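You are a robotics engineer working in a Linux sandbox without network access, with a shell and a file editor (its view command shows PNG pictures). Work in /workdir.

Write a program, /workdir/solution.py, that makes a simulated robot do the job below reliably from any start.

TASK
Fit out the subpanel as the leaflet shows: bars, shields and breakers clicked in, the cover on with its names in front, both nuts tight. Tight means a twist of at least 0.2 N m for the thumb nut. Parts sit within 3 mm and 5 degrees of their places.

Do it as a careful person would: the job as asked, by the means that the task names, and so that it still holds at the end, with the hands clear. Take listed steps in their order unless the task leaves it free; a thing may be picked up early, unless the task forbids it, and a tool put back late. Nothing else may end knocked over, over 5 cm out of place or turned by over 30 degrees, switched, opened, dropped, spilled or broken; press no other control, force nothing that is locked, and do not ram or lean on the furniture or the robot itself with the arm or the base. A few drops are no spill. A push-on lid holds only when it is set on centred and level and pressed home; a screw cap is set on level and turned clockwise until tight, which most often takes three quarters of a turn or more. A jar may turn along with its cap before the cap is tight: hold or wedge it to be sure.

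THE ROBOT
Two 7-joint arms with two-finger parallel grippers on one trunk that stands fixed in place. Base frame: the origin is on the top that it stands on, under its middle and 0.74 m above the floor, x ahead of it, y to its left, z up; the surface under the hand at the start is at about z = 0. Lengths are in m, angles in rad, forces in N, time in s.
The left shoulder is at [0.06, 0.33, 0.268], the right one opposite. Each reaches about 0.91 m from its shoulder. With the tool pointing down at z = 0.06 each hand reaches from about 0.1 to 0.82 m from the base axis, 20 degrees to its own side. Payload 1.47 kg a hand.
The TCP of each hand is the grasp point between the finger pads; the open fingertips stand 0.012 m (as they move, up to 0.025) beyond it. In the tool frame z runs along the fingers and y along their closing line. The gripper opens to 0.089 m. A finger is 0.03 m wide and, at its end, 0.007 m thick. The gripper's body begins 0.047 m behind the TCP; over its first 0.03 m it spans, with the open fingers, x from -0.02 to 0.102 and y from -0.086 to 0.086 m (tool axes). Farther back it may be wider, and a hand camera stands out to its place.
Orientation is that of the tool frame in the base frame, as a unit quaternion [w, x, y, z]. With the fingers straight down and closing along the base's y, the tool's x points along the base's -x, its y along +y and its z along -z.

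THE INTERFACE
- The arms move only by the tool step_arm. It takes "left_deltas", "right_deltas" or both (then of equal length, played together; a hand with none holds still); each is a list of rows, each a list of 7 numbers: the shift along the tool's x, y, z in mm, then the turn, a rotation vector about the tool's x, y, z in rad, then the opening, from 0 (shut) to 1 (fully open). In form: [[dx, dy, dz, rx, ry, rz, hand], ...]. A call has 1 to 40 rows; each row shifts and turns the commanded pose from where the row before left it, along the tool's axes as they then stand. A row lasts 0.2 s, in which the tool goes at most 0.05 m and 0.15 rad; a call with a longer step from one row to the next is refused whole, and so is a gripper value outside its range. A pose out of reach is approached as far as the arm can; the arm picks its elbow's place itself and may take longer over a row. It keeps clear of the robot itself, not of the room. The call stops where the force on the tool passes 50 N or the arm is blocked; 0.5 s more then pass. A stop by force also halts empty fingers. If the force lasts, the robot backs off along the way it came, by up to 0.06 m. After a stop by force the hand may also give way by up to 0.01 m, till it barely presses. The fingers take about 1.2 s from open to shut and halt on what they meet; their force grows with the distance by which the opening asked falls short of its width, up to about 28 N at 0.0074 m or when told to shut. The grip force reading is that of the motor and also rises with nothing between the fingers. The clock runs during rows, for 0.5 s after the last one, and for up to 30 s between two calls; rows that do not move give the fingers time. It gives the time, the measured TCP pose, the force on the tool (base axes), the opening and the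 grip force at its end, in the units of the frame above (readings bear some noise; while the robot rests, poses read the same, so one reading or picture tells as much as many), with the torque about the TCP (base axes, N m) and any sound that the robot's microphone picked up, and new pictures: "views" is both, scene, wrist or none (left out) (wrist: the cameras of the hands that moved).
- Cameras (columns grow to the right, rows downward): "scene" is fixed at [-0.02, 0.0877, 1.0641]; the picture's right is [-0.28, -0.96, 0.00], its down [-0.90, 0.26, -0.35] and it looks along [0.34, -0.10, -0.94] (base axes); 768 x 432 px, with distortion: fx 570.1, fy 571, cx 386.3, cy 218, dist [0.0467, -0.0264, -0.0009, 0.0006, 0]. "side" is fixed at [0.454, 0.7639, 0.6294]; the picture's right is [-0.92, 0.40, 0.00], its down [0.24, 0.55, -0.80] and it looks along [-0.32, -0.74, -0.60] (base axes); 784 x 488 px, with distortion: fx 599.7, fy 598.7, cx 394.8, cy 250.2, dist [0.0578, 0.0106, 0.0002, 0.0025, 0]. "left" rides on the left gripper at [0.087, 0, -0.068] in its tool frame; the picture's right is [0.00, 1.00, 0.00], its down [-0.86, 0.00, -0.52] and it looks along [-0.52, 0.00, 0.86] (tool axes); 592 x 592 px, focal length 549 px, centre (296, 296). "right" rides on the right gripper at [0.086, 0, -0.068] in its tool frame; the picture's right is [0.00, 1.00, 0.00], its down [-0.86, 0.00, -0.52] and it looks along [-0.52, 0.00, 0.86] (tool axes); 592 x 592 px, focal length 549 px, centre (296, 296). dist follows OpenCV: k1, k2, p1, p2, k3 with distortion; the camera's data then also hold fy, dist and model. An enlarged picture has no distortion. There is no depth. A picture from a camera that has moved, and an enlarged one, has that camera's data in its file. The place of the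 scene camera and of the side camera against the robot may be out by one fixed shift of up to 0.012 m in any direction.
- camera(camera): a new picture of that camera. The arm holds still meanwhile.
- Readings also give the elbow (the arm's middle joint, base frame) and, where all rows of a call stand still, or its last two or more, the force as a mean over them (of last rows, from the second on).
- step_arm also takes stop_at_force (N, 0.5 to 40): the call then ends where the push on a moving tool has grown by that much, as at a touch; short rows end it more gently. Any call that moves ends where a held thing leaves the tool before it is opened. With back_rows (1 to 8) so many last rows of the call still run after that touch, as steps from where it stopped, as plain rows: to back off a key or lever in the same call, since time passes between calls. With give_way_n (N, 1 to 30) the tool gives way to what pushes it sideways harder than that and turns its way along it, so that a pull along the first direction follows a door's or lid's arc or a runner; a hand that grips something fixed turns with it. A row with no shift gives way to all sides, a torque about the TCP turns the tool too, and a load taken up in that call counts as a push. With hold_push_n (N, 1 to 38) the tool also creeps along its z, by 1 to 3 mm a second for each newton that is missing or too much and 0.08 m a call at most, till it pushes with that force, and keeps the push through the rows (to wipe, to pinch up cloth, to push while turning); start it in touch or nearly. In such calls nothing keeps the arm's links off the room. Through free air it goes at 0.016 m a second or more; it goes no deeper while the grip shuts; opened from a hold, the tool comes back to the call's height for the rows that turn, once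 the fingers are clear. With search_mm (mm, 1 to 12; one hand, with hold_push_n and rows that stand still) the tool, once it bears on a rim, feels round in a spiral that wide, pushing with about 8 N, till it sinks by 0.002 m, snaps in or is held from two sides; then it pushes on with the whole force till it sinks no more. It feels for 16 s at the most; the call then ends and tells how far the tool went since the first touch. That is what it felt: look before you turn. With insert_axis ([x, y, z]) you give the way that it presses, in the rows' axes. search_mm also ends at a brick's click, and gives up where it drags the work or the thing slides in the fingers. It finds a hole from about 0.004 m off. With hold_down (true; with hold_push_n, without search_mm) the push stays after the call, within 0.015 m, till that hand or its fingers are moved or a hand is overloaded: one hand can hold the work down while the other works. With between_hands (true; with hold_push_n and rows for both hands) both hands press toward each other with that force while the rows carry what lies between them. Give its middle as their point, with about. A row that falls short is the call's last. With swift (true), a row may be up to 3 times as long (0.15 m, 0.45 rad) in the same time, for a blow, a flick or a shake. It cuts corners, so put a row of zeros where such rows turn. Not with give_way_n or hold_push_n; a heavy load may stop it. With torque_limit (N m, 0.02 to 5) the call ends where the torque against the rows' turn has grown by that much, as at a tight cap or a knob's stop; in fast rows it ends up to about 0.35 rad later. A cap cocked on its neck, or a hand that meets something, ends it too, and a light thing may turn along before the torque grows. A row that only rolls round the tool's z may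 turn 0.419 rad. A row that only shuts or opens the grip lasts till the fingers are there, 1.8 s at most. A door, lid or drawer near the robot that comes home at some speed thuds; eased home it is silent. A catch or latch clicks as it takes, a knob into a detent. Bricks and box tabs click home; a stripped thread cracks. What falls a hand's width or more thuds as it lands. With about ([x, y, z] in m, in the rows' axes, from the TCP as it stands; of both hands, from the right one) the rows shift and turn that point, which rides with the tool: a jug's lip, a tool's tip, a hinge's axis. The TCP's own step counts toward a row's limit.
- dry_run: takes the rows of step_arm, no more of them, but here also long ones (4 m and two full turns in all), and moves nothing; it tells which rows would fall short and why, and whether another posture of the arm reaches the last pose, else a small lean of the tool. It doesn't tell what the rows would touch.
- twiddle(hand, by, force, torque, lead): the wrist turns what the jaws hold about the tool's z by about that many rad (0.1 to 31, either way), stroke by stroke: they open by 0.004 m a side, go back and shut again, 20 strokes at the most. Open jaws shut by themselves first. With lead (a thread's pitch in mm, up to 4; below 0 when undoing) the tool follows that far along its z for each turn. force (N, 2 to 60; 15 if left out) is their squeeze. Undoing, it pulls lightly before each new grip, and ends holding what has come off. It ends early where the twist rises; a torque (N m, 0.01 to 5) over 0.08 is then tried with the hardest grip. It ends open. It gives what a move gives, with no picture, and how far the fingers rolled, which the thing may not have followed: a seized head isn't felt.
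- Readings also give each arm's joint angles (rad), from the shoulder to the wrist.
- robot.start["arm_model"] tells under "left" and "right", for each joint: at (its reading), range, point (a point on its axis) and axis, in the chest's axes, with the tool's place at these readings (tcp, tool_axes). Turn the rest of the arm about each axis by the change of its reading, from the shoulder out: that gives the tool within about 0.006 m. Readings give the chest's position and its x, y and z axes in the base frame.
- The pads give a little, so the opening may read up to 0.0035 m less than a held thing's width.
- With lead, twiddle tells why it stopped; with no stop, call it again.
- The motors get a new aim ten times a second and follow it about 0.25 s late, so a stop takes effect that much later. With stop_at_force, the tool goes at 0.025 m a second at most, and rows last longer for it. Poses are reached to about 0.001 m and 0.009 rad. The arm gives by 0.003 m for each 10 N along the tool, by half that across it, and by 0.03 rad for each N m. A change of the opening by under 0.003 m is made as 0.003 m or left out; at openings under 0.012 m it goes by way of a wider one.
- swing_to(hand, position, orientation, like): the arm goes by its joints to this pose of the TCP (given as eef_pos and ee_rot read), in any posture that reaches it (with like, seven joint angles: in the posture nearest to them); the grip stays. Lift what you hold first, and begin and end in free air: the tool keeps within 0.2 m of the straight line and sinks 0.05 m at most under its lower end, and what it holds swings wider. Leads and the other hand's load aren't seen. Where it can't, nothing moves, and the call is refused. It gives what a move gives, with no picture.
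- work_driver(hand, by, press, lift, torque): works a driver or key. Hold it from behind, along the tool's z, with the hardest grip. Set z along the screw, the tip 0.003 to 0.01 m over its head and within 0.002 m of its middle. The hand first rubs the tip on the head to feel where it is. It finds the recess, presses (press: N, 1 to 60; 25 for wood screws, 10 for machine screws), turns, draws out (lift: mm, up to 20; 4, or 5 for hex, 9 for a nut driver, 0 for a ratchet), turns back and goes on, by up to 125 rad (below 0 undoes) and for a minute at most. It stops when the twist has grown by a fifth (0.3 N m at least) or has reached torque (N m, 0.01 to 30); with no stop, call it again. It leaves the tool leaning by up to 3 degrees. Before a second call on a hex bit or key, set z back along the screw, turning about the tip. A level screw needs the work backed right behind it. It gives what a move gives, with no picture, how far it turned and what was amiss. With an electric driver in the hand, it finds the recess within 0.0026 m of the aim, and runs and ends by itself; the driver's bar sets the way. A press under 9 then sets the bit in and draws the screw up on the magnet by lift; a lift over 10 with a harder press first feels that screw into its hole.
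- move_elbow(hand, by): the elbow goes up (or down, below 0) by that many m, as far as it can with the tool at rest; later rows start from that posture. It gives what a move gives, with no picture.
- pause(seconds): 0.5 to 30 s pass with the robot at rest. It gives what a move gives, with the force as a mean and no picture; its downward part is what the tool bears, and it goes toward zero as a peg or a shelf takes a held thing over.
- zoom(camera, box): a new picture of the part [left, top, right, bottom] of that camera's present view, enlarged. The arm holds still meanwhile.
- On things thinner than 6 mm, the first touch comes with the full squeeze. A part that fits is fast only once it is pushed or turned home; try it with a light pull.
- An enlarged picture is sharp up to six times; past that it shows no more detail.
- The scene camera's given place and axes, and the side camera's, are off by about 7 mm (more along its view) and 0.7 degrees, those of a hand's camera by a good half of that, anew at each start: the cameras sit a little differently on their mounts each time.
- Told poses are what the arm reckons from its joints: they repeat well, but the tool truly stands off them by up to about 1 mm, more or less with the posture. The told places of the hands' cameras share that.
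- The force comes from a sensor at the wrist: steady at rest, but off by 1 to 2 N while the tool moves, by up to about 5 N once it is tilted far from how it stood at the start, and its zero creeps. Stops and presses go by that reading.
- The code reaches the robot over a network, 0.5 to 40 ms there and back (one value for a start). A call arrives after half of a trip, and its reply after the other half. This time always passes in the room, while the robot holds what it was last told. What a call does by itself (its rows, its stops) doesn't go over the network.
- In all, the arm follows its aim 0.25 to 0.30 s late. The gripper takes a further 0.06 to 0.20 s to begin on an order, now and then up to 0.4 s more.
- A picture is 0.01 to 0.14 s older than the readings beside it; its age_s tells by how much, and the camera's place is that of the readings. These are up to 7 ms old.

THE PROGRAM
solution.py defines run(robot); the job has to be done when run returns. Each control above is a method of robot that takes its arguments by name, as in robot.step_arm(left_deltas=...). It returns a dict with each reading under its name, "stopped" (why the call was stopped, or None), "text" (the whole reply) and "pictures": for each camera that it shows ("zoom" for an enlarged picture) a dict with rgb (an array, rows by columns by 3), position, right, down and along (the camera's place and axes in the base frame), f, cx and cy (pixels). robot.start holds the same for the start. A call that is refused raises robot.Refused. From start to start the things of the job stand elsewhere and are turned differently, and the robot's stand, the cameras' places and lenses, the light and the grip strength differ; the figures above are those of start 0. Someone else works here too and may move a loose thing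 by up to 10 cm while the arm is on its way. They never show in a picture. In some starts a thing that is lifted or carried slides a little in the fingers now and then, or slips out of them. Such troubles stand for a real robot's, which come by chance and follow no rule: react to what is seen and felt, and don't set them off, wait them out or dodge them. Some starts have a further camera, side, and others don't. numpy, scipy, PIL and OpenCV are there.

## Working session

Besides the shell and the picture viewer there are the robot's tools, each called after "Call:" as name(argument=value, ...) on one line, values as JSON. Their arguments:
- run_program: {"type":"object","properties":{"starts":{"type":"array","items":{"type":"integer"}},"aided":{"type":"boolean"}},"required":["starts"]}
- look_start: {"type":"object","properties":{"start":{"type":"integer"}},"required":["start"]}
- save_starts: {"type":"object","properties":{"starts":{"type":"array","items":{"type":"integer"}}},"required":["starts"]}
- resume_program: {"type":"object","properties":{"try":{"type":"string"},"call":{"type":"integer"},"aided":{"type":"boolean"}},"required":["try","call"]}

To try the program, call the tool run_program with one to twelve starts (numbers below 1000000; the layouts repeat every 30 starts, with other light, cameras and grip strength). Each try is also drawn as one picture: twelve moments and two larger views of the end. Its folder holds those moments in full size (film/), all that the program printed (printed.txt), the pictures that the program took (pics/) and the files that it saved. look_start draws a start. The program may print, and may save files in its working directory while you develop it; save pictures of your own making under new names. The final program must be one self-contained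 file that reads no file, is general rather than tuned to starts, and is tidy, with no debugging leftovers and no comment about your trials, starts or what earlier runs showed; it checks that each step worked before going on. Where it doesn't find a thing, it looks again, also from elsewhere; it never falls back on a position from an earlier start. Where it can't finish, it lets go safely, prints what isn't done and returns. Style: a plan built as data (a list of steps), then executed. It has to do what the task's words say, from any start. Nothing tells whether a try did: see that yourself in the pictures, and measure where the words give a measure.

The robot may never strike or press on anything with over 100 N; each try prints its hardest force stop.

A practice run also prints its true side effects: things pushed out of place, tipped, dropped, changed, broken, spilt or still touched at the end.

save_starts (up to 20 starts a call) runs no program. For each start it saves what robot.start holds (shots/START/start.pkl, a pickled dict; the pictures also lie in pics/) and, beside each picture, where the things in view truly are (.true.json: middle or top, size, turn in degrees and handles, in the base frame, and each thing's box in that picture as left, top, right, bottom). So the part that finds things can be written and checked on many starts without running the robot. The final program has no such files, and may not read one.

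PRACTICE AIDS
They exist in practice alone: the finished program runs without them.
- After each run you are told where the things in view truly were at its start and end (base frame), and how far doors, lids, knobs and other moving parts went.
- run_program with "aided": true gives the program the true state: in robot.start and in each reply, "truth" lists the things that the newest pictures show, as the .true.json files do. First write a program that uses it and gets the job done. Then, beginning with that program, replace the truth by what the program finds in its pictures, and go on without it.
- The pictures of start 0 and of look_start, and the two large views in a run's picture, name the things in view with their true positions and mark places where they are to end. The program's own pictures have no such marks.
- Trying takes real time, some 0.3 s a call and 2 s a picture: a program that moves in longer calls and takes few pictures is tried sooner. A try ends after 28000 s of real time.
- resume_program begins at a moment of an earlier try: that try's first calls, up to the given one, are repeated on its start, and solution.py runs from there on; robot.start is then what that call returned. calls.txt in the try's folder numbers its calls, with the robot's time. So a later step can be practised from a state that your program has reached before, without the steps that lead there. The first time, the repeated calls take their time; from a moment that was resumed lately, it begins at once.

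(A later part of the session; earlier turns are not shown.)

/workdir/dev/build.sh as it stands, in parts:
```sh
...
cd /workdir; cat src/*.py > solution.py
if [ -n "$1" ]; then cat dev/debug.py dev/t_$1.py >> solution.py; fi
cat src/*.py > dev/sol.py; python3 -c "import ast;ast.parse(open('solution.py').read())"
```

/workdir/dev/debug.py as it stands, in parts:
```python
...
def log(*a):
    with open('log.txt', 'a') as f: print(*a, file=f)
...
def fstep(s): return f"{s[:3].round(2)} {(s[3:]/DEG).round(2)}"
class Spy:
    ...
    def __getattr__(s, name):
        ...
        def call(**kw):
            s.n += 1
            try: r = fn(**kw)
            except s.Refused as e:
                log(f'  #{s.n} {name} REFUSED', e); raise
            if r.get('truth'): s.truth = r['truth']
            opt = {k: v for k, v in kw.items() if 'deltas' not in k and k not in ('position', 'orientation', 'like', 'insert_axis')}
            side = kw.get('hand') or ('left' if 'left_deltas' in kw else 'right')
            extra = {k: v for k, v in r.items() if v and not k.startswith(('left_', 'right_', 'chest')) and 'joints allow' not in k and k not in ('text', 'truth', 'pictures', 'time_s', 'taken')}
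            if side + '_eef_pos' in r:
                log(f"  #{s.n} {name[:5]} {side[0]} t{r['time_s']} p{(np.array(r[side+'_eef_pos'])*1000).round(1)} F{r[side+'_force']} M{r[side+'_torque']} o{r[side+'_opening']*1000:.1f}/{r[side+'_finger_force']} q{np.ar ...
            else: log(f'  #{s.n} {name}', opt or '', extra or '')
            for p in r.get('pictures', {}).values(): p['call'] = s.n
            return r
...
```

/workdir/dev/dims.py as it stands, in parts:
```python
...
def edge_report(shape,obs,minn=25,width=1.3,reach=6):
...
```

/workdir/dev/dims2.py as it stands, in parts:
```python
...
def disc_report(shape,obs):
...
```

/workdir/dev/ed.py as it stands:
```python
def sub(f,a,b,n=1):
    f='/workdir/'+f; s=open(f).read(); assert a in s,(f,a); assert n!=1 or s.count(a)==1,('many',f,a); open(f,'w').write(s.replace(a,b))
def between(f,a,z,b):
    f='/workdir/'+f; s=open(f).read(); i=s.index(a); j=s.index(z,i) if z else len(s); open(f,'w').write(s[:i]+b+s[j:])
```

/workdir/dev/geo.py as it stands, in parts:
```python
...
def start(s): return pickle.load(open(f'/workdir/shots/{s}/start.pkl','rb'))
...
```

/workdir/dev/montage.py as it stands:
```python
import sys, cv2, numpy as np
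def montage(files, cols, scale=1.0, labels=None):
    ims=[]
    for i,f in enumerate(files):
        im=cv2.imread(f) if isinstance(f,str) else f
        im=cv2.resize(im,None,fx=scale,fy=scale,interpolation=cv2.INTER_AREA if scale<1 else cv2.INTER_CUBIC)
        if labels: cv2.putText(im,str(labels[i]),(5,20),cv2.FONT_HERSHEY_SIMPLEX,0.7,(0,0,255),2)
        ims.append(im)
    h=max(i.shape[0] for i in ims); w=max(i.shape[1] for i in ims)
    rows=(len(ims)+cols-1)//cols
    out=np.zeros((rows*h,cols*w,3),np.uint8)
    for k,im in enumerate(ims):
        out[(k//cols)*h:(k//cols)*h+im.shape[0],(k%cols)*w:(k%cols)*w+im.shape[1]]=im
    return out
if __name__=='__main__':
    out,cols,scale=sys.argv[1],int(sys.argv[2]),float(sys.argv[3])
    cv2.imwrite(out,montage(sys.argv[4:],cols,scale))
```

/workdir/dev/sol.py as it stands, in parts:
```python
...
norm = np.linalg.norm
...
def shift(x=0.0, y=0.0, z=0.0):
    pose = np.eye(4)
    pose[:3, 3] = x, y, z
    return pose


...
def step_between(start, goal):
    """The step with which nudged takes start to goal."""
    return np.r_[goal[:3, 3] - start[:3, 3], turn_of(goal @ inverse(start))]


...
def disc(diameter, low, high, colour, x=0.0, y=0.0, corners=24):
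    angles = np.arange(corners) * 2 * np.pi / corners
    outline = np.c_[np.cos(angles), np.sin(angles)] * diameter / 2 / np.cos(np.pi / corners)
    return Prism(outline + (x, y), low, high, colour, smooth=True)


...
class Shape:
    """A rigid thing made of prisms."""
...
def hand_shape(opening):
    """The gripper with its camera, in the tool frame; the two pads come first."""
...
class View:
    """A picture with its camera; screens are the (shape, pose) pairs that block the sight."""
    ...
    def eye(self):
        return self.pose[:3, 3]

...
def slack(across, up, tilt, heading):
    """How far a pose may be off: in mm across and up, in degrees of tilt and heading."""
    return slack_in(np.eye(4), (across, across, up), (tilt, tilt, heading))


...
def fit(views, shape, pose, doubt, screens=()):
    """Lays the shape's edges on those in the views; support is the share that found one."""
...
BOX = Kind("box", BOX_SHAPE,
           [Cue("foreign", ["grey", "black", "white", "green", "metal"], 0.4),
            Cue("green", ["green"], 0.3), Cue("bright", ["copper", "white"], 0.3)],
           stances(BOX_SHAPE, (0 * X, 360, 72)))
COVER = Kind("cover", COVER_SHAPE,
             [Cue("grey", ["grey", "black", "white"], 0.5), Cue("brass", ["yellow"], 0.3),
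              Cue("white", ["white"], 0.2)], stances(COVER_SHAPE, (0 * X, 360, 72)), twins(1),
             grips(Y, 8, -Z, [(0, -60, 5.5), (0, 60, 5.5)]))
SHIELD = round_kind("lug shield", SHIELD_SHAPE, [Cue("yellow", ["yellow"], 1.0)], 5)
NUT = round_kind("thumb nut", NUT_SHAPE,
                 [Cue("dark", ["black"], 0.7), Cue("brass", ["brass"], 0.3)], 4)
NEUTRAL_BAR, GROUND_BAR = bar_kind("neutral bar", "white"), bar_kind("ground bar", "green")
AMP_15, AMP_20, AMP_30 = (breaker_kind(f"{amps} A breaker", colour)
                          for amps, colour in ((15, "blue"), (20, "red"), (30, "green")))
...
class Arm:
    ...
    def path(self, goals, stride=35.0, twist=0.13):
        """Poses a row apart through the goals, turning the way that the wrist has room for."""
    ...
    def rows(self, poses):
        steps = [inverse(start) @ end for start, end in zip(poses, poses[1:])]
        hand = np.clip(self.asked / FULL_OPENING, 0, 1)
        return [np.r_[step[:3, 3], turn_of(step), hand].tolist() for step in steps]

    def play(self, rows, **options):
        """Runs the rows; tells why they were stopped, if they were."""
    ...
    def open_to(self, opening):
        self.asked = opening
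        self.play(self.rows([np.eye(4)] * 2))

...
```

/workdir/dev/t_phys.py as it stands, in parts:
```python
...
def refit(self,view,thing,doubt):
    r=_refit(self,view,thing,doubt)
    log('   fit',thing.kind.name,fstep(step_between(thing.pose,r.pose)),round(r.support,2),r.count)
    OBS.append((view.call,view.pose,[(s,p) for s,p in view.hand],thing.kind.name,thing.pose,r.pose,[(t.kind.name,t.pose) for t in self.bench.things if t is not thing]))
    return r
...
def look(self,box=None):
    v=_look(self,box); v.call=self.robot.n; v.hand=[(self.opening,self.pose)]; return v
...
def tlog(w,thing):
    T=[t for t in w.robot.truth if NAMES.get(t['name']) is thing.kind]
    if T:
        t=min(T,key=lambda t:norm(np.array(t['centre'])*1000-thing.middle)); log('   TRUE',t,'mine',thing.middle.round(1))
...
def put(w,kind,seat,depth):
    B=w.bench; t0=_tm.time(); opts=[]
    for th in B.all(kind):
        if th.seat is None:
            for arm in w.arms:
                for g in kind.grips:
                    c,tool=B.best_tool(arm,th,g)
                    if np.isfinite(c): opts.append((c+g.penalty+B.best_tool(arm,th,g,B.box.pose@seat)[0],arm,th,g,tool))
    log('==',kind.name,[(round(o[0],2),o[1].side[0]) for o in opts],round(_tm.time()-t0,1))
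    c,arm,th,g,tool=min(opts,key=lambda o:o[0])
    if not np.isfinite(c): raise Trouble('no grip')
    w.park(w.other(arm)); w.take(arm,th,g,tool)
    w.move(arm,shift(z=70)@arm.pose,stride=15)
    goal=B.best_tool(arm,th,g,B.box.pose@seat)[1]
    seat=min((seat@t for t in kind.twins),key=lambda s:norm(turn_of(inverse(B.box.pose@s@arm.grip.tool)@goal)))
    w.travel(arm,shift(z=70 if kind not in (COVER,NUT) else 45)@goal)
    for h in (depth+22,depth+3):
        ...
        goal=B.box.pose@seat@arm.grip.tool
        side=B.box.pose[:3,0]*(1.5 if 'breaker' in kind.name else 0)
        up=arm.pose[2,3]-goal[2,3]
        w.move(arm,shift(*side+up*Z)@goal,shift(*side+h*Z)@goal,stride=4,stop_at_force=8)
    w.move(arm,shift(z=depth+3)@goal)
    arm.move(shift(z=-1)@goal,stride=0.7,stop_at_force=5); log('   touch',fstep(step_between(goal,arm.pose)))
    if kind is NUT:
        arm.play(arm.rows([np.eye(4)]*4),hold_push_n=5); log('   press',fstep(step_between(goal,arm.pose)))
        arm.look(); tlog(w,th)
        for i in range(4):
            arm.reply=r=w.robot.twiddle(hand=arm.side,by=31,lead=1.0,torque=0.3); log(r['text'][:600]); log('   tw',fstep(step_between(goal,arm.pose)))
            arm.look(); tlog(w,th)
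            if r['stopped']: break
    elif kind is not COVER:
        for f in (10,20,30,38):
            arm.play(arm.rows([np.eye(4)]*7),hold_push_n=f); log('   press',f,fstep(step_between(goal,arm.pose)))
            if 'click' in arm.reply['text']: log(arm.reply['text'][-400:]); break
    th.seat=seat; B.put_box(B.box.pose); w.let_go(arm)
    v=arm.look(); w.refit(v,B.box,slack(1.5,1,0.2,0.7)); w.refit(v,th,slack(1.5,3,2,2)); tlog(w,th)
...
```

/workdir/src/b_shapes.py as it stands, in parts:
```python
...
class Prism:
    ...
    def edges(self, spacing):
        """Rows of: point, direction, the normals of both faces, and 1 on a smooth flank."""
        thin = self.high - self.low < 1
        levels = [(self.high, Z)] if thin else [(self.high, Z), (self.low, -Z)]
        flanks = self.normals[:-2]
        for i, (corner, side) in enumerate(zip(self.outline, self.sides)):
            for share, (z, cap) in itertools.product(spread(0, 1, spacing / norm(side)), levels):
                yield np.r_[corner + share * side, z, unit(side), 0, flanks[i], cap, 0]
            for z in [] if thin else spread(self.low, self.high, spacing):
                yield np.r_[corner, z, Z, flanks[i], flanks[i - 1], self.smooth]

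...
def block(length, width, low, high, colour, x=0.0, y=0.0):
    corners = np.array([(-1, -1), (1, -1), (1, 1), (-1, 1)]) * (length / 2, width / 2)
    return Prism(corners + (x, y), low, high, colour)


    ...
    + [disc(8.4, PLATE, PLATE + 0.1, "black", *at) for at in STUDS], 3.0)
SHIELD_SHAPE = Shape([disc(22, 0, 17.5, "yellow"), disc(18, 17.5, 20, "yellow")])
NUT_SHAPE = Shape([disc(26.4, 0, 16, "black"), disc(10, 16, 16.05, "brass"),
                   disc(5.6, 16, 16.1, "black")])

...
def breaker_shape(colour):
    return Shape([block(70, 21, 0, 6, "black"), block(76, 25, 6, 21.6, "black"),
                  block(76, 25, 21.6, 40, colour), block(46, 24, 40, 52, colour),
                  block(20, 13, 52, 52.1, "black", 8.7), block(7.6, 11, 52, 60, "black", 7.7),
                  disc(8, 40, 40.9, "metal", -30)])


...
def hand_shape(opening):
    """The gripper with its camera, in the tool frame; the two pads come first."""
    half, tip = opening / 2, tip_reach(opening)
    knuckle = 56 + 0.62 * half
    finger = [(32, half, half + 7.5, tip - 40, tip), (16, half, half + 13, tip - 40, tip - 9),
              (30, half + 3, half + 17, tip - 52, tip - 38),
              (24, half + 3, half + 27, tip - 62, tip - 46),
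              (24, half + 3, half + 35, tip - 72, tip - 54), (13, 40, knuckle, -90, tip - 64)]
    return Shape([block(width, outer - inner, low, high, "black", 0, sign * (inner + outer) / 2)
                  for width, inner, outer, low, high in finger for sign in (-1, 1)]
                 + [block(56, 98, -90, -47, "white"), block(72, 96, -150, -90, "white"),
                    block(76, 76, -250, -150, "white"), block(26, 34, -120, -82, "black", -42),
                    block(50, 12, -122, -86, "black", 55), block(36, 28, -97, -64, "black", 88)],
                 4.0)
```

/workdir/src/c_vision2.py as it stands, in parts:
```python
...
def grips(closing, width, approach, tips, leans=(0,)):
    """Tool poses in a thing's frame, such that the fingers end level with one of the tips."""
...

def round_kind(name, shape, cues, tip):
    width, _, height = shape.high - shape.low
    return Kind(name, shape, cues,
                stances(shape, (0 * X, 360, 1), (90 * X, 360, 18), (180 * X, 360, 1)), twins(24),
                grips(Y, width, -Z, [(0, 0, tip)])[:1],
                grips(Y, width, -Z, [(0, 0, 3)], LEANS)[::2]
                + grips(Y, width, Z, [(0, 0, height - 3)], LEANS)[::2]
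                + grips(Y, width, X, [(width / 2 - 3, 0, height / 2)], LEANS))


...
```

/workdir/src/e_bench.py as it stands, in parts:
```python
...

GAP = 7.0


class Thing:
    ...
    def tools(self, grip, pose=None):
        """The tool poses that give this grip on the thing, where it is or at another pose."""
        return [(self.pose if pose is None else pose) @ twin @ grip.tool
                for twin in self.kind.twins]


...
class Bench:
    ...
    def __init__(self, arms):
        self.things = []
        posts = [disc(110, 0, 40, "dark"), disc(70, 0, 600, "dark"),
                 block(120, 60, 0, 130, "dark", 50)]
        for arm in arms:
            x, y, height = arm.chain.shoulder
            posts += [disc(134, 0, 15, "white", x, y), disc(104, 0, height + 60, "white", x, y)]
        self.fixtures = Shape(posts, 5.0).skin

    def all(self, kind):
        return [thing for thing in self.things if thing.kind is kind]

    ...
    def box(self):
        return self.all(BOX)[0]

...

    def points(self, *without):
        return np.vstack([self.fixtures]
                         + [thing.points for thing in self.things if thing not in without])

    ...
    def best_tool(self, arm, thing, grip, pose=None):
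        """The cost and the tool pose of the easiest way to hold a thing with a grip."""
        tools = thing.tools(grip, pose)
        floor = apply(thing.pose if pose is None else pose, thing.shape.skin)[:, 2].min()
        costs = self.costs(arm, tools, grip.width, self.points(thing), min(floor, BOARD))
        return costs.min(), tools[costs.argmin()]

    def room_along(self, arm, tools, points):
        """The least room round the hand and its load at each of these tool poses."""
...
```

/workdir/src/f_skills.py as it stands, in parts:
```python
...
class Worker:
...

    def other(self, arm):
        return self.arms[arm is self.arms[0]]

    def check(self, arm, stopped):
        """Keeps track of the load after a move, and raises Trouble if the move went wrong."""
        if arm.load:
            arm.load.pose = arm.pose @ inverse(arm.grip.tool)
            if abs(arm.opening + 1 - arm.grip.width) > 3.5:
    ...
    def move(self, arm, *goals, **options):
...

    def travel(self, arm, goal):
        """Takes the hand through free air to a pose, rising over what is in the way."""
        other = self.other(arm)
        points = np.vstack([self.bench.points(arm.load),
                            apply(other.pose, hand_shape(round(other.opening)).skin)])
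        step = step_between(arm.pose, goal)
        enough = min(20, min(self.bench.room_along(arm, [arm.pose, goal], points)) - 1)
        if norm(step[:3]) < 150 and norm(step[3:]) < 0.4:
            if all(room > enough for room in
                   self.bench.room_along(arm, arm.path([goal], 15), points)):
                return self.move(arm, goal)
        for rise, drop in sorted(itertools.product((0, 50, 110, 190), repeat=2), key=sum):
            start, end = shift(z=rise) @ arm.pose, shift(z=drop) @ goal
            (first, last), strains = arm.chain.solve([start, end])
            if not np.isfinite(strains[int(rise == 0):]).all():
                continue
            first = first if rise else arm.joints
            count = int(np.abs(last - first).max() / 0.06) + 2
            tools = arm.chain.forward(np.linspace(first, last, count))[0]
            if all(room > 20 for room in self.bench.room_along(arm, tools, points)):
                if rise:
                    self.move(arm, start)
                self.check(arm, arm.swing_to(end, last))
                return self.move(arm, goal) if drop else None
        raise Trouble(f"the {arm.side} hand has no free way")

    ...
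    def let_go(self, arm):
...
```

View /workdir/view/m.png

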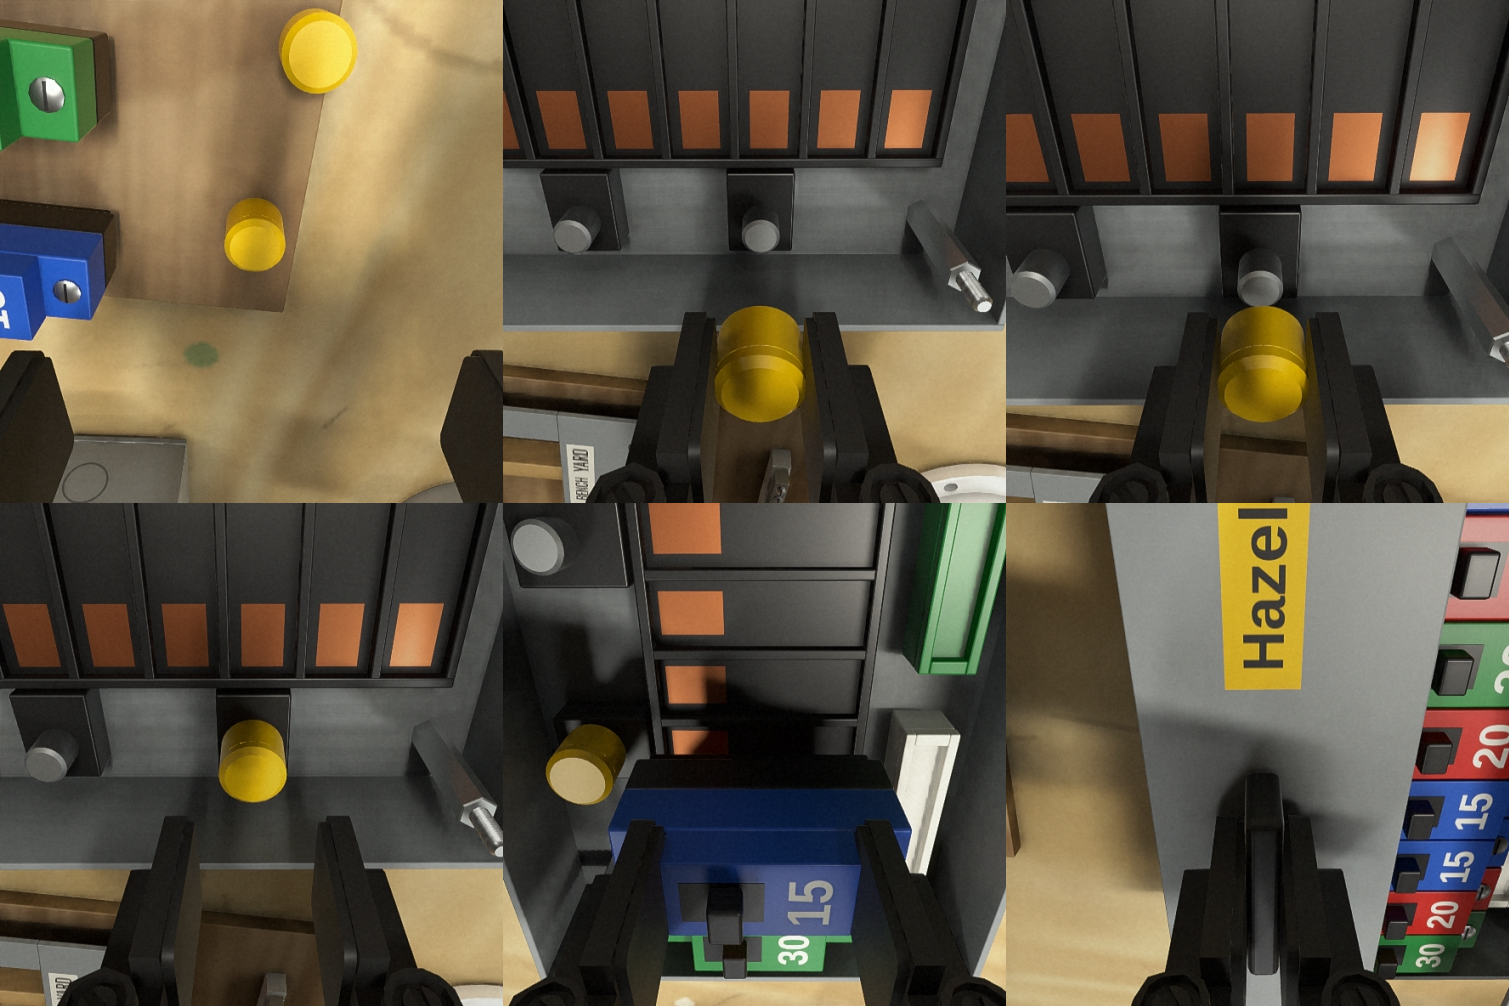

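```bash
cd /workdir/dev; cat > ob.py <<'E'
from dims2 import *
import re
KINDS={k.name:k for k in (BOX,COVER,SHIELD,NUT,NEUTRAL_BAR,GROUND_BAR,AMP_15,AMP_20,AMP_30)}
def files(run):
    d=glob.glob(f'/workdir/runs/{run}')[0]
    calls=[int(m) for m in re.findall(r'#(\d+) (?:camera|zoom)',open(d+'/log.txt').read())]
    return d,dict(zip(calls,[f for f in sorted(glob.glob(d+'/pics/*.png'),key=lambda f:int(f.split('/')[-1].split('_')[0])) if '/000_' not in f]))
def load(run):
    d,F=files(run); out=[]; V={}
    for call,vp,hand,name,guess,pose,others in pickle.load(open(d+'/obs.pkl','rb')):
        if call not in V:
            V[call]=v=View(geo.pic(F[call]),screens=[(hand_shape(round(o)),p) for o,p in hand]); v.pose=vp; v.call=call; v.hand=hand
        out.append((V[call],KINDS[name],guess,pose,[(KINDS[n].shape,p) for n,p in others]))
    return out
E
python3 - <<'E'
from ob import *
O=load('008_start16')
obs=[(v,p,s) for v,k,g,p,s in O if 'breaker' in k.name]
edge_report(AMP_15.shape,obs,60,1.6,7); disc_report(AMP_15.shape,obs)
S=[(v,g,p,s) for v,k,g,p,s in O if k is SHIELD]
for (v,g,p,s),z in zip(S,(9,90,56,23)):
    p=p.copy(); r=p[:3,3]-v.eye; p[:3,3]+=r*(z-p[2,3])/r[2]; print(p[:3,3])
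    for d0,h,d1 in ((22,17.5,18),(22.6,17.5,18.4),(22.6,18,18),(22.4,18,18.6),(23,18,18.5)):
        sh=Shape([disc(d0,0,h,'yellow'),disc(d1,19.9,20,'yellow')]); f=fit([v],sh,p,slack(2,2,.3,.1),s); print('   ',d0,h,d1,f.pose[:3,3],round(f.support,2))
E
```

```text
x -12.5,21.6 >+0.14,-0.05 w0.60 | x -12.4,6.1 >-0.81,+0.72 w0.28 | x -12.4,39.9 >+0.29,-0.30 w0.42 | x -12.0,40.0 >-0.27,+0.31 w0.34 | x -11.9,51.9 >-0.21,+0.21 w0.42 | x -10.4,0.1 >-0.15,-0.09 w0.43 | x -6.5,52.1 >-0.09,-0.02 w0.56 | x -5.5,52.0 >+0.66,-0.33 w0.17 | x -5.4,59.9 >-0.54,+0.76 w0.39 | x 5.4,59.9 >-0.31,-0.09 w0.49 | x 6.5,52.1 >-0.06,+0.05 w0.63 | x 11.9,51.9 >+0.25,-0.27 w0.70 | x 12.4,39.9 >-0.35,-0.44 w0.45 | y -37.9,39.9 >-0.03,+0.08 w0.72 | y -22.9,51.9 >-0.20,-0.26 w0.53 | y -1.3,52.1 >+0.12,-0.34 w0.59 | y 3.9,52.0 >+0.07,-0.76 w0.56 | y 4.0,59.9 >-0.10,-0.14 w0.55 | y 11.4,59.9 >+0.09,-0.28 w0.55 | y 18.7,52.1 >+0.34,-0.62 w0.51 | y 22.9,51.9 >-0.13,+0.06 w0.52 | y 37.9,39.9 >+0.07,-0.34 w0.62 | z -37.9,-12.4 >+0.16,-0.30 w0.69 | z -22.9,-11.9 >-0.07,-0.41 w0.65 | z 4.0,-5.4 >-0.10,+0.16 w0.44 | z 4.0,5.4 >+0.02,+0.17 w0.66 | z 11.4,-5.4 >+0.39,+0.97 w0.38 | z 22.9,-11.9 >+0.11,+0.19 w0.56 | z 37.9,-12.4 >+0.07,+0.16 w0.62 | 
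disc [-30.  -0.] r 4.0 40 40.9 dxy [-1.09 -0.1 ] dr [0.   0.19] dtop,dlow [-0.27  0.  ] 0.4
[ 189.09 -183.38    9.  ]
    22 17.5 18 [ 189.35 -184.34   10.97] 0.86
    22.6 17.5 18.4 [ 188.98 -183.11    8.75] 0.87
    22.6 18 18 [ 189.01 -183.09    8.36] 0.83
    22.4 18 18.6 [ 189.01 -183.29    8.8 ] 0.83
    23 18 18.5 [ 188.64 -181.79    6.  ] 0.88
[244.42 122.35  90.  ]
    22 17.5 18 [244.57 121.55  90.86] 0.75
    22.6 17.5 18.4 [244.28 122.78  89.66] 0.72
    22.6 18 18 [244.42 122.13  90.39] 0.82
    22.4 18 18.6 [244.39 122.41  89.96] 0.79
    23 18 18.5 [244.16 123.29  89.25] 0.88
[243.29 121.51  56.  ]
    22 17.5 18 [243.37 121.08  56.42] 0.77
    22.6 17.5 18.4 [243.09 122.3   55.29] 0.75
    22.6 18 18 [243.25 121.59  56.04] 0.81
    22.4 18 18.6 [243.13 122.06  55.4 ] 0.78
    23 18 18.5 [242.97 122.77  54.95] 0.87
[243.99 121.74  23.  ]
    22 17.5 18 [244.36 120.07  25.81] 0.83
    22.6 17.5 18.4 [243.92 121.94  23.12] 0.8
    22.6 18 18 [244.01 121.64  23.18] 0.8
    22.4 18 18.6 [243.92 121.71  23.15] 0.77
    23 18 18.5 [243.67 123.11  20.96] 0.85
```

```bash
cd /workdir/dev; python3 - <<'E'
from ed import *
f='src/b_shapes.py'
sub(f,'''SHIELD_SHAPE = Shape([disc(22, 0, 17.5, "yellow"), disc(18, 17.5, 20, "yellow")])
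NUT_SHAPE = Shape([disc(26.4, 0, 16, "black"), disc(10, 16, 16.05, "brass"),
                   disc(5.6, 16, 16.1, "black")])''','''SHIELD_SHAPE = Shape([disc(22.6, 0, 18, "yellow"), disc(18.2, 19.9, 20, "yellow"),
                      disc(14.6, -0.1, 0, "bore")], 1.5)
NUT_SHAPE = Shape([disc(26.4, 0, 16, "black"), disc(10, -0.05, 0, "brass"),
                   disc(10, 16, 16.05, "brass"), disc(5.6, -0.1, 0, "black"),
                   disc(5.6, 16, 16.1, "black")], 1.5)''')
sub(f,"levels = [(self.high, Z)] if thin else [(self.high, Z), (self.low, -Z)]","""levels = [(self.high, Z), (self.low, -Z)]
        if thin:
            del levels[self.low >= 0]""")
sub(f,'"metal", -30)','"metal", -31)')
sub(f,'block(76, 76, -250, -150, "white")','disc(80, -290, -150, "white", corners=12)')
f='src/c_vision2.py'
sub(f,'''def round_kind(name, shape, cues, tip):
    width, _, height = shape.high - shape.low''','''def round_kind(name, shape, cues, tip):
    width, height = 2 * shape.prisms[0].offsets[0], shape.high[2]''')
sub(f,"grips(Y, width, -Z, [(0, 0, tip)])[:1]","grips(Y, width, -Z, [(0, 0, tip)], (0, 12, -12, 24, -24))[::2]")
f='src/e_bench.py'
sub(f,'''            posts += [disc(134, 0, 15, "white", x, y), disc(104, 0, height + 60, "white", x, y)]
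''','''            posts += [disc(148, 0, 45, "white", x, y), disc(136, 45, 90, "white", x, y),
                      disc(120, 90, height + 60, "white", x, y)]
''')
sub(f,'''        self.things = []
''','''        self.arms, self.things = arms, []
''')
sub(f,'''    def points(self, *without):
        return np.vstack([self.fixtures]
''','''    def other(self, arm):
        return self.arms[arm is self.arms[0]]

    def points(self, arm, *without):
        """Points on all that an arm has to keep clear of, but for the other hand."""
        return np.vstack([self.fixtures, SHOULDER_SHAPE.skin + self.other(arm).chain.shoulder]
''')
sub(f,"self.points(thing)","self.points(arm, thing)")
sub(f,"GAP = 7.0\n",'GAP = 7.0\nSHOULDER_SHAPE = Shape([disc(240, -50, 60, "white")], 7.0)\n')
f='src/f_skills.py'
sub(f,"self.bench.points(arm.load)","self.bench.points(arm, arm.load)")
sub(f,"if all(room > 20 for room in self.bench.room_along(arm, tools, points)):","""ends = np.minimum(*(norm(tools[:, :3, 3] - tools[i, :3, 3], axis=1) for i in (0, -1)))
            needs = np.minimum(enough - 2 + 0.1 * ends, 20)
            if all(map(np.greater, self.bench.room_along(arm, tools, points), needs)):""")
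f='dev/t_phys.py'
between(f,"    elif kind is not COVER:","    th.seat=seat;","""    elif kind is SHIELD:
        arm.play(arm.rows([np.eye(4)]*7),hold_push_n=15,give_way_n=2); log('   press',fstep(step_between(goal,arm.pose)))
        w.let_go(arm); th.pose=B.box.pose@seat
        top=B.best_tool(arm,th,grips(Y,0,-Z,[(0,0,21)])[0])[1]
        arm.open_to(3); w.travel(arm,shift(z=50)@top); w.move(arm,shift(z=1)@top,stride=4,stop_at_force=5)
        for f in (10,20,30,38):
            arm.play(arm.rows([np.eye(4)]*7),hold_push_n=f,give_way_n=2); log('   tip',f,fstep(step_between(top,arm.pose)))
    elif kind is not COVER:
        N[0]+=1; o=[dict(give_way_n=2),dict(search_mm=3),dict(give_way_n=6)][N[0]%3]
        arm.play(arm.rows([np.eye(4)]*10),hold_push_n=38,**o); log('   press',o,fstep(step_between(goal,arm.pose)))
""")
sub(f,"OBS=[]","OBS=[]; N=[0]")
sub(f,"[(round(o[0],2),o[1].side[0]) for o in opts]","[f'{o[0]:.1f}{o[1].side[0]}' for o in opts]")
sub(f,"SLOTS)]","SLOTS[:3])]")
sub(f,"""        arm.look(); tlog(w,th)
        for i in""","""        arm.look(); tlog(w,th); w.let_go(arm); arm.look(); tlog(w,th)
        th.pose=shift(z=th.pose[2,3]-59)@B.box.pose@seat; th.pose[2,3]=70
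        s=w.refit(arm.look(),th,slack(1,3,1,1)); th.pose[2,3]=s.pose[2,3]
        top=B.best_tool(arm,th,NUT.grips[0])[1]; w.travel(arm,shift(z=50)@top); w.move(arm,top,stride=4,stop_at_force=5); goal=shift(z=59-th.pose[2,3])@top
        for i in""")
sub('dev/debug.py',"and 'joints allow' not in k","and 'joints allow' not in k and 'stopped in' not in k")
sub('dev/debug.py',"extra = {k: v for","extra = {k: str(v).split('; the commanded')[0].replace('the force on the tool changed by as much as was asked','touch') for")
E
./build.sh phys
```

```text
(no output)
```

Call:
run_program(starts=[16], aided=true)

```text
start 16: the program ran to its end; ended at 490 s after 205 calls; force stops 0; side effects: none; picture: runs/010_start16/film.png
truly, at the start (base frame, m): subpanel box middle [0.291, 0.069, 0.036], turned 12.0 degrees; panel cover middle [0.339, 0.369, 0.037], turned -87.0 degrees; neutral bar middle [0.197, 0.306, 0.02], turned -87.0 degrees; ground bar middle [0.191, 0.416, 0.02], turned -87.0 degrees; lug shield middle [0.189, -0.184, 0.019], turned -30.0 degrees; lug shield middle [0.188, -0.251, 0.019], turned 17.0 degrees; thirty amp breaker middle [0.398, -0.206, 0.039], turned -82.0 degrees; twenty amp breaker middle [0.295, -0.283, 0.039], turned -82.0 degrees; fifteen amp breaker middle [0.416, -0.329, 0.039], turned -82.0 degrees; fifteen amp breaker middle [0.278, -0.161, 0.039], turned -82.0 degrees; twenty amp breaker middle [0.389, -0.145, 0.039], turned -82.0 degrees; thirty amp breaker middle [0.286, -0.222, 0.039], turned -82.0 degrees; twenty amp breaker middle [0.407, -0.267, 0.039], turned -82.0 degrees; fifteen amp breaker middle [0.304, -0.345, 0.039], turned -82.0 degrees; thumb nut middle [0.214, -0.294, 0.017], turned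 -82.0 degrees; thumb nut middle [0.222, -0.353, 0.017], turned -82.0 degrees
truly, at the end (base frame, m): subpanel box middle [0.29, 0.07, 0.036], turned 12.0 degrees; panel cover middle [0.291, 0.07, 0.068], turned 12.0 degrees; neutral bar middle [0.197, 0.306, 0.02], turned -87.0 degrees; ground bar middle [0.338, 0.018, 0.033], turned -169.0 degrees; lug shield middle [0.244, 0.122, 0.032], turned -21.0 degrees; lug shield middle [0.312, 0.136, 0.032], turned -94.0 degrees; thirty amp breaker middle [0.398, -0.206, 0.039], turned -82.0 degrees; twenty amp breaker middle [0.228, 0.058, 0.045], turned 12.0 degrees; fifteen amp breaker middle [0.416, -0.329, 0.039], turned -82.0 degrees; fifteen amp breaker middle [0.253, 0.063, 0.044], turned 12.0 degrees; twenty amp breaker middle [0.389, -0.145, 0.039], turned -82.0 degrees; thirty amp breaker middle [0.203, 0.053, 0.045], turned 12.0 degrees; twenty amp breaker middle [0.407, -0.267, 0.039], turned -82.0 degrees; fifteen amp breaker middle [0.304, -0.345, 0.039], turned -82.0 degrees; thumb nut middle [0.176, 0.113, 0.067], turned -163.0 degrees; thumb nut middle [0.222, -0.353, 0.017], turned -82.0 degrees
```

```bash
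cd /workdir; L=runs/010_start16/log.txt; grep -E "^==|   touch|press|  tip|Trouble:|Error|REFUSED|hold_push|twid|  tw" $L | sed 's/ q\[[^]]*\]//' | cut -c1-330; grep -A60 -m1 "^== thumb" $L | grep -E "TRUE|fit" | cut -c1-200
```

```text
== neutral bar [] 0.2
ValueError: min() iterable argument is empty
== ground bar ['2.8l', '2.2l', '2.2l', '2.8l'] 0.3
   touch [1.32 0.63 2.24] [ 0.14 -0.42  0.31]
  #39 step_ l t67.3 p[342.7  18.7  61.4] F[1.3, -0.1, 1.0] M[0.04, -0.05, -0.05] o8.0/27.7 {'hold_push_n': 38, 'search_mm': 3} {'stopped': 'stopped in row 9 (left hand): it sank and bears again, or is held from two sides', 'the left tool went since the first touch': '[0.0005, 0.0001, -0.0012]', 'heard': 'snap'}
   press {'search_mm': 3} [ 1.62  0.43 -0.06] [-0.06  0.03  0.11]
== lug shield ['0.8l', '1.5l', '1.1l', '2.1l', '1.6l', '1.5r', '1.2r', '2.2r', '1.8r', '1.2l', '1.7l', '2.2r', '1.9r'] 1.7
   touch [-0.1   0.43  0.7 ] [-0.05 -0.24 -0.26]
  #58 step_ l t97.7 p[243.8 121.9  51.3] F[-2.5, 1.1, 14.3] M[0.01, 0.02, -0.01] o21.6/27.8 {'hold_push_n': 15, 'give_way_n': 2} 
   press [-0.1   0.53  0.4 ] [-0.35 -0.43 -0.27]
  #64 step_ l t108.1 p[246.8 119.4  67.1] F[-1.1, -0.1, 9.1] M[0.04, 0.04, 0.0] o0.0/22.0 {'hold_push_n': 10, 'give_way_n': 2} 
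   tip 10 [ 2.63 -1.42 -0.61] [-0.3  -0.26 -0.01]
  #65 step_ l t109.8 p[246.5 119.4  65.8] F[-3.5, 1.0, 20.7] M[0.12, 0.08, 0.02] o0.0/22.3 {'hold_push_n': 20, 'give_way_n': 2} {'heard': 'snap'}
   tip 20 [ 2.33 -1.42 -1.91] [-0.21 -0.34 -0.01]
  #66 step_ l t111.6 p[246.3 119.4  65.7] F[-0.8, 0.6, 29.6] M[0.12, 0.0, 0.02] o0.0/21.9 {'hold_push_n': 30, 'give_way_n': 2} 
   tip 30 [ 2.13 -1.42 -2.01] [-0.18 -0.66 -0.1 ]
  #67 step_ l t113.3 p[246.3 119.3  65.6] F[-1.0, -0.9, 37.2] M[0.08, 0.05, 0.02] o0.0/22.2 {'hold_push_n': 38, 'give_way_n': 2} 
   tip 38 [ 2.13 -1.52 -2.11] [-0.02 -0.64 -0.18]
== lug shield ['1.2l', '1.7l', '2.1r', '1.8r'] 0.5
   touch [0.27 0.72 1.21] [ 0.31 -0.39 -0.51]
  #86 step_ l t145.4 p[313.1 133.3  55.3] F[-1.2, -1.7, 14.7] M[-0.06, -0.02, -0.01] o21.6/27.4 {'hold_push_n': 15, 'give_way_n': 2} 
   press [-0.03  1.22  0.91] [-0.15 -0.75 -0.63]
  #92 step_ l t156.1 p[311.9 134.8  67.1] F[-1.9, -0.8, 8.6] M[-0.01, 0.02, 0.0] o0.0/22.3 {'hold_push_n': 10, 'give_way_n': 2} 
   tip 10 [-0.11 -0.89 -0.58] [0.03 0.03 0.19]
  #93 step_ l t157.8 p[311.6 134.4  66.9] F[-1.0, 1.6, 19.0] M[0.11, -0.02, -0.01] o0.0/21.9 {'hold_push_n': 20, 'give_way_n': 2} 
   tip 20 [-0.41 -1.29 -0.78] [-0.02 -0.22  0.35]
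  #94 step_ l t159.6 p[311.2 135.2  65.9] F[-2.6, 1.0, 29.3] M[0.06, 0.04, 0.0] o0.0/21.8 {'hold_push_n': 30, 'give_way_n': 2} {'heard': 'snap'}
   tip 30 [-0.81 -0.49 -1.78] [-0.58 -0.36  0.19]
  #95 step_ l t161.3 p[311.2 135.2  65.8] F[-2.3, 0.5, 39.4] M[0.11, 0.03, 0.0] o0.0/22.0 {'hold_push_n': 38, 'give_way_n': 2} 
   tip 38 [-0.81 -0.49 -1.88] [-0.33 -0.42  0.19]
== 30 A breaker ['0.8l', '0.3l', '1.0l', '0.6l', '0.6r', '0.4r', '0.8r', '0.7r', '1.0l', '0.3l', '1.2l', '0.6l', '0.6r', '0.4r', '0.8r', '0.7r'] 0.3
   touch [-0.32 -0.45  1.67] [ 0.18  0.1  -0.01]
  #114 step_ l t192.6 p[208.7  52.   77.4] F[-4.4, 5.1, 36.6] M[0.3, 0.12, 0.04] o46.0/27.9 {'hold_push_n': 38, 'give_way_n': 6} {'heard': 'snap'}
   press {'give_way_n': 6} [-1.02  0.05 -2.23] [-0.36 -0.3  -0.01]
== 20 A breaker ['1.9l', '1.2l', 'infl', 'infl', '1.5r', '1.3r', 'infr', 'infr', '1.7l', '1.2l', 'infl', 'infl', '1.5r', '1.4r', 'infr', 'infr', '2.5l', '2.1l', 'infl', 'infl', '1.5r', '1.3r', 'infr', 'infr'] 0.4
   touch [-0.09 -0.3   2.15] [-0.    0.21 -0.17]
  #133 step_ l t222.0 p[232.3  58.6  77.3] F[-0.7, 3.2, 37.8] M[0.08, 0.14, -0.03] o46.0/26.8 {'hold_push_n': 38, 'give_way_n': 2} {'heard': 'snap'}
   press {'give_way_n': 2} [-0.19  0.3  -0.95] [-0.05  0.66  0.06]
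== 15 A breaker ['1.5r', '1.3r', 'infr', 'infr', '1.8l', '1.2l', 'infl', 'infl', '1.4r', '1.4r', 'infr', 'infr', 'infl', '1.5r', '1.3r', 'infr', 'infr'] 0.3
   touch [-0.1  -0.26  2.37] [ 0.03  0.23 -0.13]
  #152 step_ l t261.0 p[255.1  64.1  78.4] F[-0.5, 0.2, -0.1] M[0.12, -0.01, -0.03] o46.0/27.1 {'hold_push_n': 38, 'search_mm': 3} {'stopped': 'stopped in row 9 (left hand): it sank and bears again, or is held from two sides', 'the left tool went since the first touch': '[-0.0014, 0.0012, -0.0016]', 'heard': 'snap'}
   press {'search_mm': 3} [-1.4   0.44 -0.73] [-0.18 -2.33  0.33]
== cover ['1.4l', '1.3l', '0.9l', '0.7l'] 0.1
   touch [ 0.2  -0.02  0.22] [-0.15 -0.03  0.12]
== thumb nut ['2.6l', '1.3l', '2.0l', '1.8l', '3.1r', '2.0r', '1.6r', '1.7l', '1.5l', '2.2l', '1.9l', '2.8r', '2.3r', '2.1r', '1.6r'] 1.8
   touch [ 0.21 -0.17  6.65] [ 0.08 -0.1   0.16]
  #189 step_ l t319.9 p[177.2 108.7  96.7] F[-1.5, 3.0, 5.8] M[0.01, -0.05, -0.02] o26.0/27.9 {'hold_push_n': 5} 
   press [ 0.21 -0.27  6.75] [ 0.1  -0.25  0.07]
  #197 twidd l t391.9 p[176.1 112.9  91.2] F[-0.3, 0.2, -0.1] M[-0.03, -0.05, -0.01] o40.7/0.2 {'hand': 'left', 'by': 31, 'lead': 1.0, 'torque': 0.3} {'fingers rolled': '19.199', 'strokes': '7'}
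   tw [-0.26  0.67  3.36] [ -0.26  -0.18 159.52]
  #199 twidd l t454.1 p[176.  113.1  87.8] F[-0.1, 0.4, -0.1] M[-0.07, -0.03, -0.01] o40.7/0.1 {'hand': 'left', 'by': 31, 'lead': 1.0, 'torque': 0.3} {'fingers rolled': '15.708', 'strokes': '6'}
   tw [-0.36  0.87 -0.04] [  0.09   1.31 159.19]
  #201 twidd l t487.9 p[176.2 113.   87.1] F[-0.1, 0.6, 0.0] M[-0.08, -0.02, -0.01] o40.0/0.0 {'hand': 'left', 'by': 31, 'lead': 1.0, 'torque': 0.3} {'stopped': 'the twist at the wrist rose to the torque asked for', 'fingers rolled': '3.194', 'strokes': '4'}
   tw [-0.16  0.77 -0.74] [ -0.35  -0.36 -31.27]
== thumb nut ['1.5l', '1.6l', '2.0l', '1.9l', '2.9r', '2.2r', '2.2r', '1.6r'] 1.0
<run_path>.Trouble: the left hand has no free way
   fit thumb nut [0.1  0.45 0.92] [-0.03 -0.05  0.18] 0.63 96
   fit thumb nut [ 0.41 -0.54  0.07] [-0.48  0.07 -0.01] 0.56 79
   TRUE {'name': 'thumb nut', 'centre': [0.176, 0.112, 0.112], 'size': [0.027, 0.027, 0.016], 'yaw': -153.0, 'tilt': 0, 'foot_top_z': [0.104, 0.12]} mine [175.9 112.  113.3]
   fit box [ 0.85 -0.34 -0.19] [0.   0.   0.01] 0.76 24
   fit thumb nut [-0.17 -0.35 -0.11] [ 0.12 -0.1   0.01] 0.54 79
   TRUE {'name': 'thumb nut', 'centre': [0.177, 0.113, 0.101], 'size': [0.027, 0.027, 0.016], 'yaw': -153.0, 'tilt': 0, 'foot_top_z': [0.093, 0.109]} mine [176.9 112.  102.2]
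   fit box [-0.31  0.06  0.04] [-0.   -0.    0.02] 0.71 24
   TRUE {'name': 'thumb nut', 'centre': [0.176, 0.113, 0.073], 'size': [0.027, 0.027, 0.016], 'yaw': -152.0, 'tilt': 0, 'foot_top_z': [0.065, 0.081]} mine [175.8 112.5  83.5]
   TRUE {'name': 'thumb nut', 'centre': [0.176, 0.113, 0.073], 'size': [0.027, 0.027, 0.016], 'yaw': -152.0, 'tilt': 0, 'foot_top_z': [0.065, 0.081]} mine [175.8 112.5  83.5]
   fit thumb nut [-0.26 -0.43 -3.29] [-0.42  0.1  -0.01] 0.55 96
   TRUE {'name': 'thumb nut', 'centre': [0.176, 0.113, 0.07], 'size': [0.027, 0.027, 0.016], 'yaw': -172.0, 'tilt': 0, 'foot_top_z': [0.062, 0.078]} mine [176.3 112.2  74.7]
```

```bash
cd /workdir; L=runs/010_start16/log.txt; grep -E "#(19[5-9]|201) " $L | grep -v camera | cut -c1-175; grep -A22 -m1 "#197" $L | tail -21 | cut -c1-200 | head -8; python3 -c "
import sys; sys.path.insert(0,'dev')
import geo,cv2,numpy as np
from montage import montage
print(geo.start(0)['arm_model']['left']['range'])
cv2.imwrite('view/m.png',montage([geo.start(s)['pictures']['scene']['rgb'][...,::-1].copy() for s in (2,5,9,15,22,28)],3,0.68,(2,5,9,15,22,28)))"
```

```text
  #195 step_ l t324.3 p[176.1 112.3 145.7] F[-0.4, 0.4, -0.5] M[-0.07, -0.07, -0.01] o34.0/0.1 q[ 1.05 -0.73  0.03  2.9   0.03  0.97 -0.05]  
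  #196 step_ l t327.4 p[175.5 113.2  94.2] F[-0.2, 0.2, -0.2] M[-0.03, -0.04, 0.0] o33.6/0.1 q[ 1.04 -0.59  0.04  2.98  0.04  0.74 -0.04] {'stop_at_force': 5} 
  #197 twidd l t391.9 p[176.1 112.9  91.2] F[-0.3, 0.2, -0.1] M[-0.03, -0.05, -0.01] o40.7/0.2 q[ 1.7  -0.71 -0.74  2.96 -0.64  0.86 -3.06] {'hand': 'left', 'by': 31, 'lead': 
  #199 twidd l t454.1 p[176.  113.1  87.8] F[-0.1, 0.4, -0.1] M[-0.07, -0.03, -0.01] o40.7/0.1 q[ 1.71 -0.73 -0.78  2.97 -0.67  0.84 -3.06] {'hand': 'left', 'by': 31, 'lead': 
  #201 twidd l t487.9 p[176.2 113.   87.1] F[-0.1, 0.6, 0.0] M[-0.08, -0.02, -0.01] o40.0/0.0 q[ 1.13 -0.57 -0.07  3.   -0.06  0.7  -0.53] {'hand': 'left', 'by': 31, 'lead': 1
left_eef_pos: [0.1761, 0.1129, 0.0912]
left_ee_rot: [0.002, 0.667, 0.745, 0.002]
left_force: [-0.3, 0.2, -0.1]
left_mean force: [-0.34, 0.3, -0.04]
left_torque: [-0.03, -0.05, -0.01]
left_opening: 0.0407
left_finger_force: 0.2
left_joint angles: [1.698, -0.714, -0.742, 2.958, -0.635, 0.857, -3.061]
[[-3.05433, 3.05433], [-2.02458, 2.05949], [-3.05433, 3.05433], [-0.05236, 3.15905], [-3.05433, 3.05433], [-1.65806, 3.10669], [-3.05433, 3.05433]]
```

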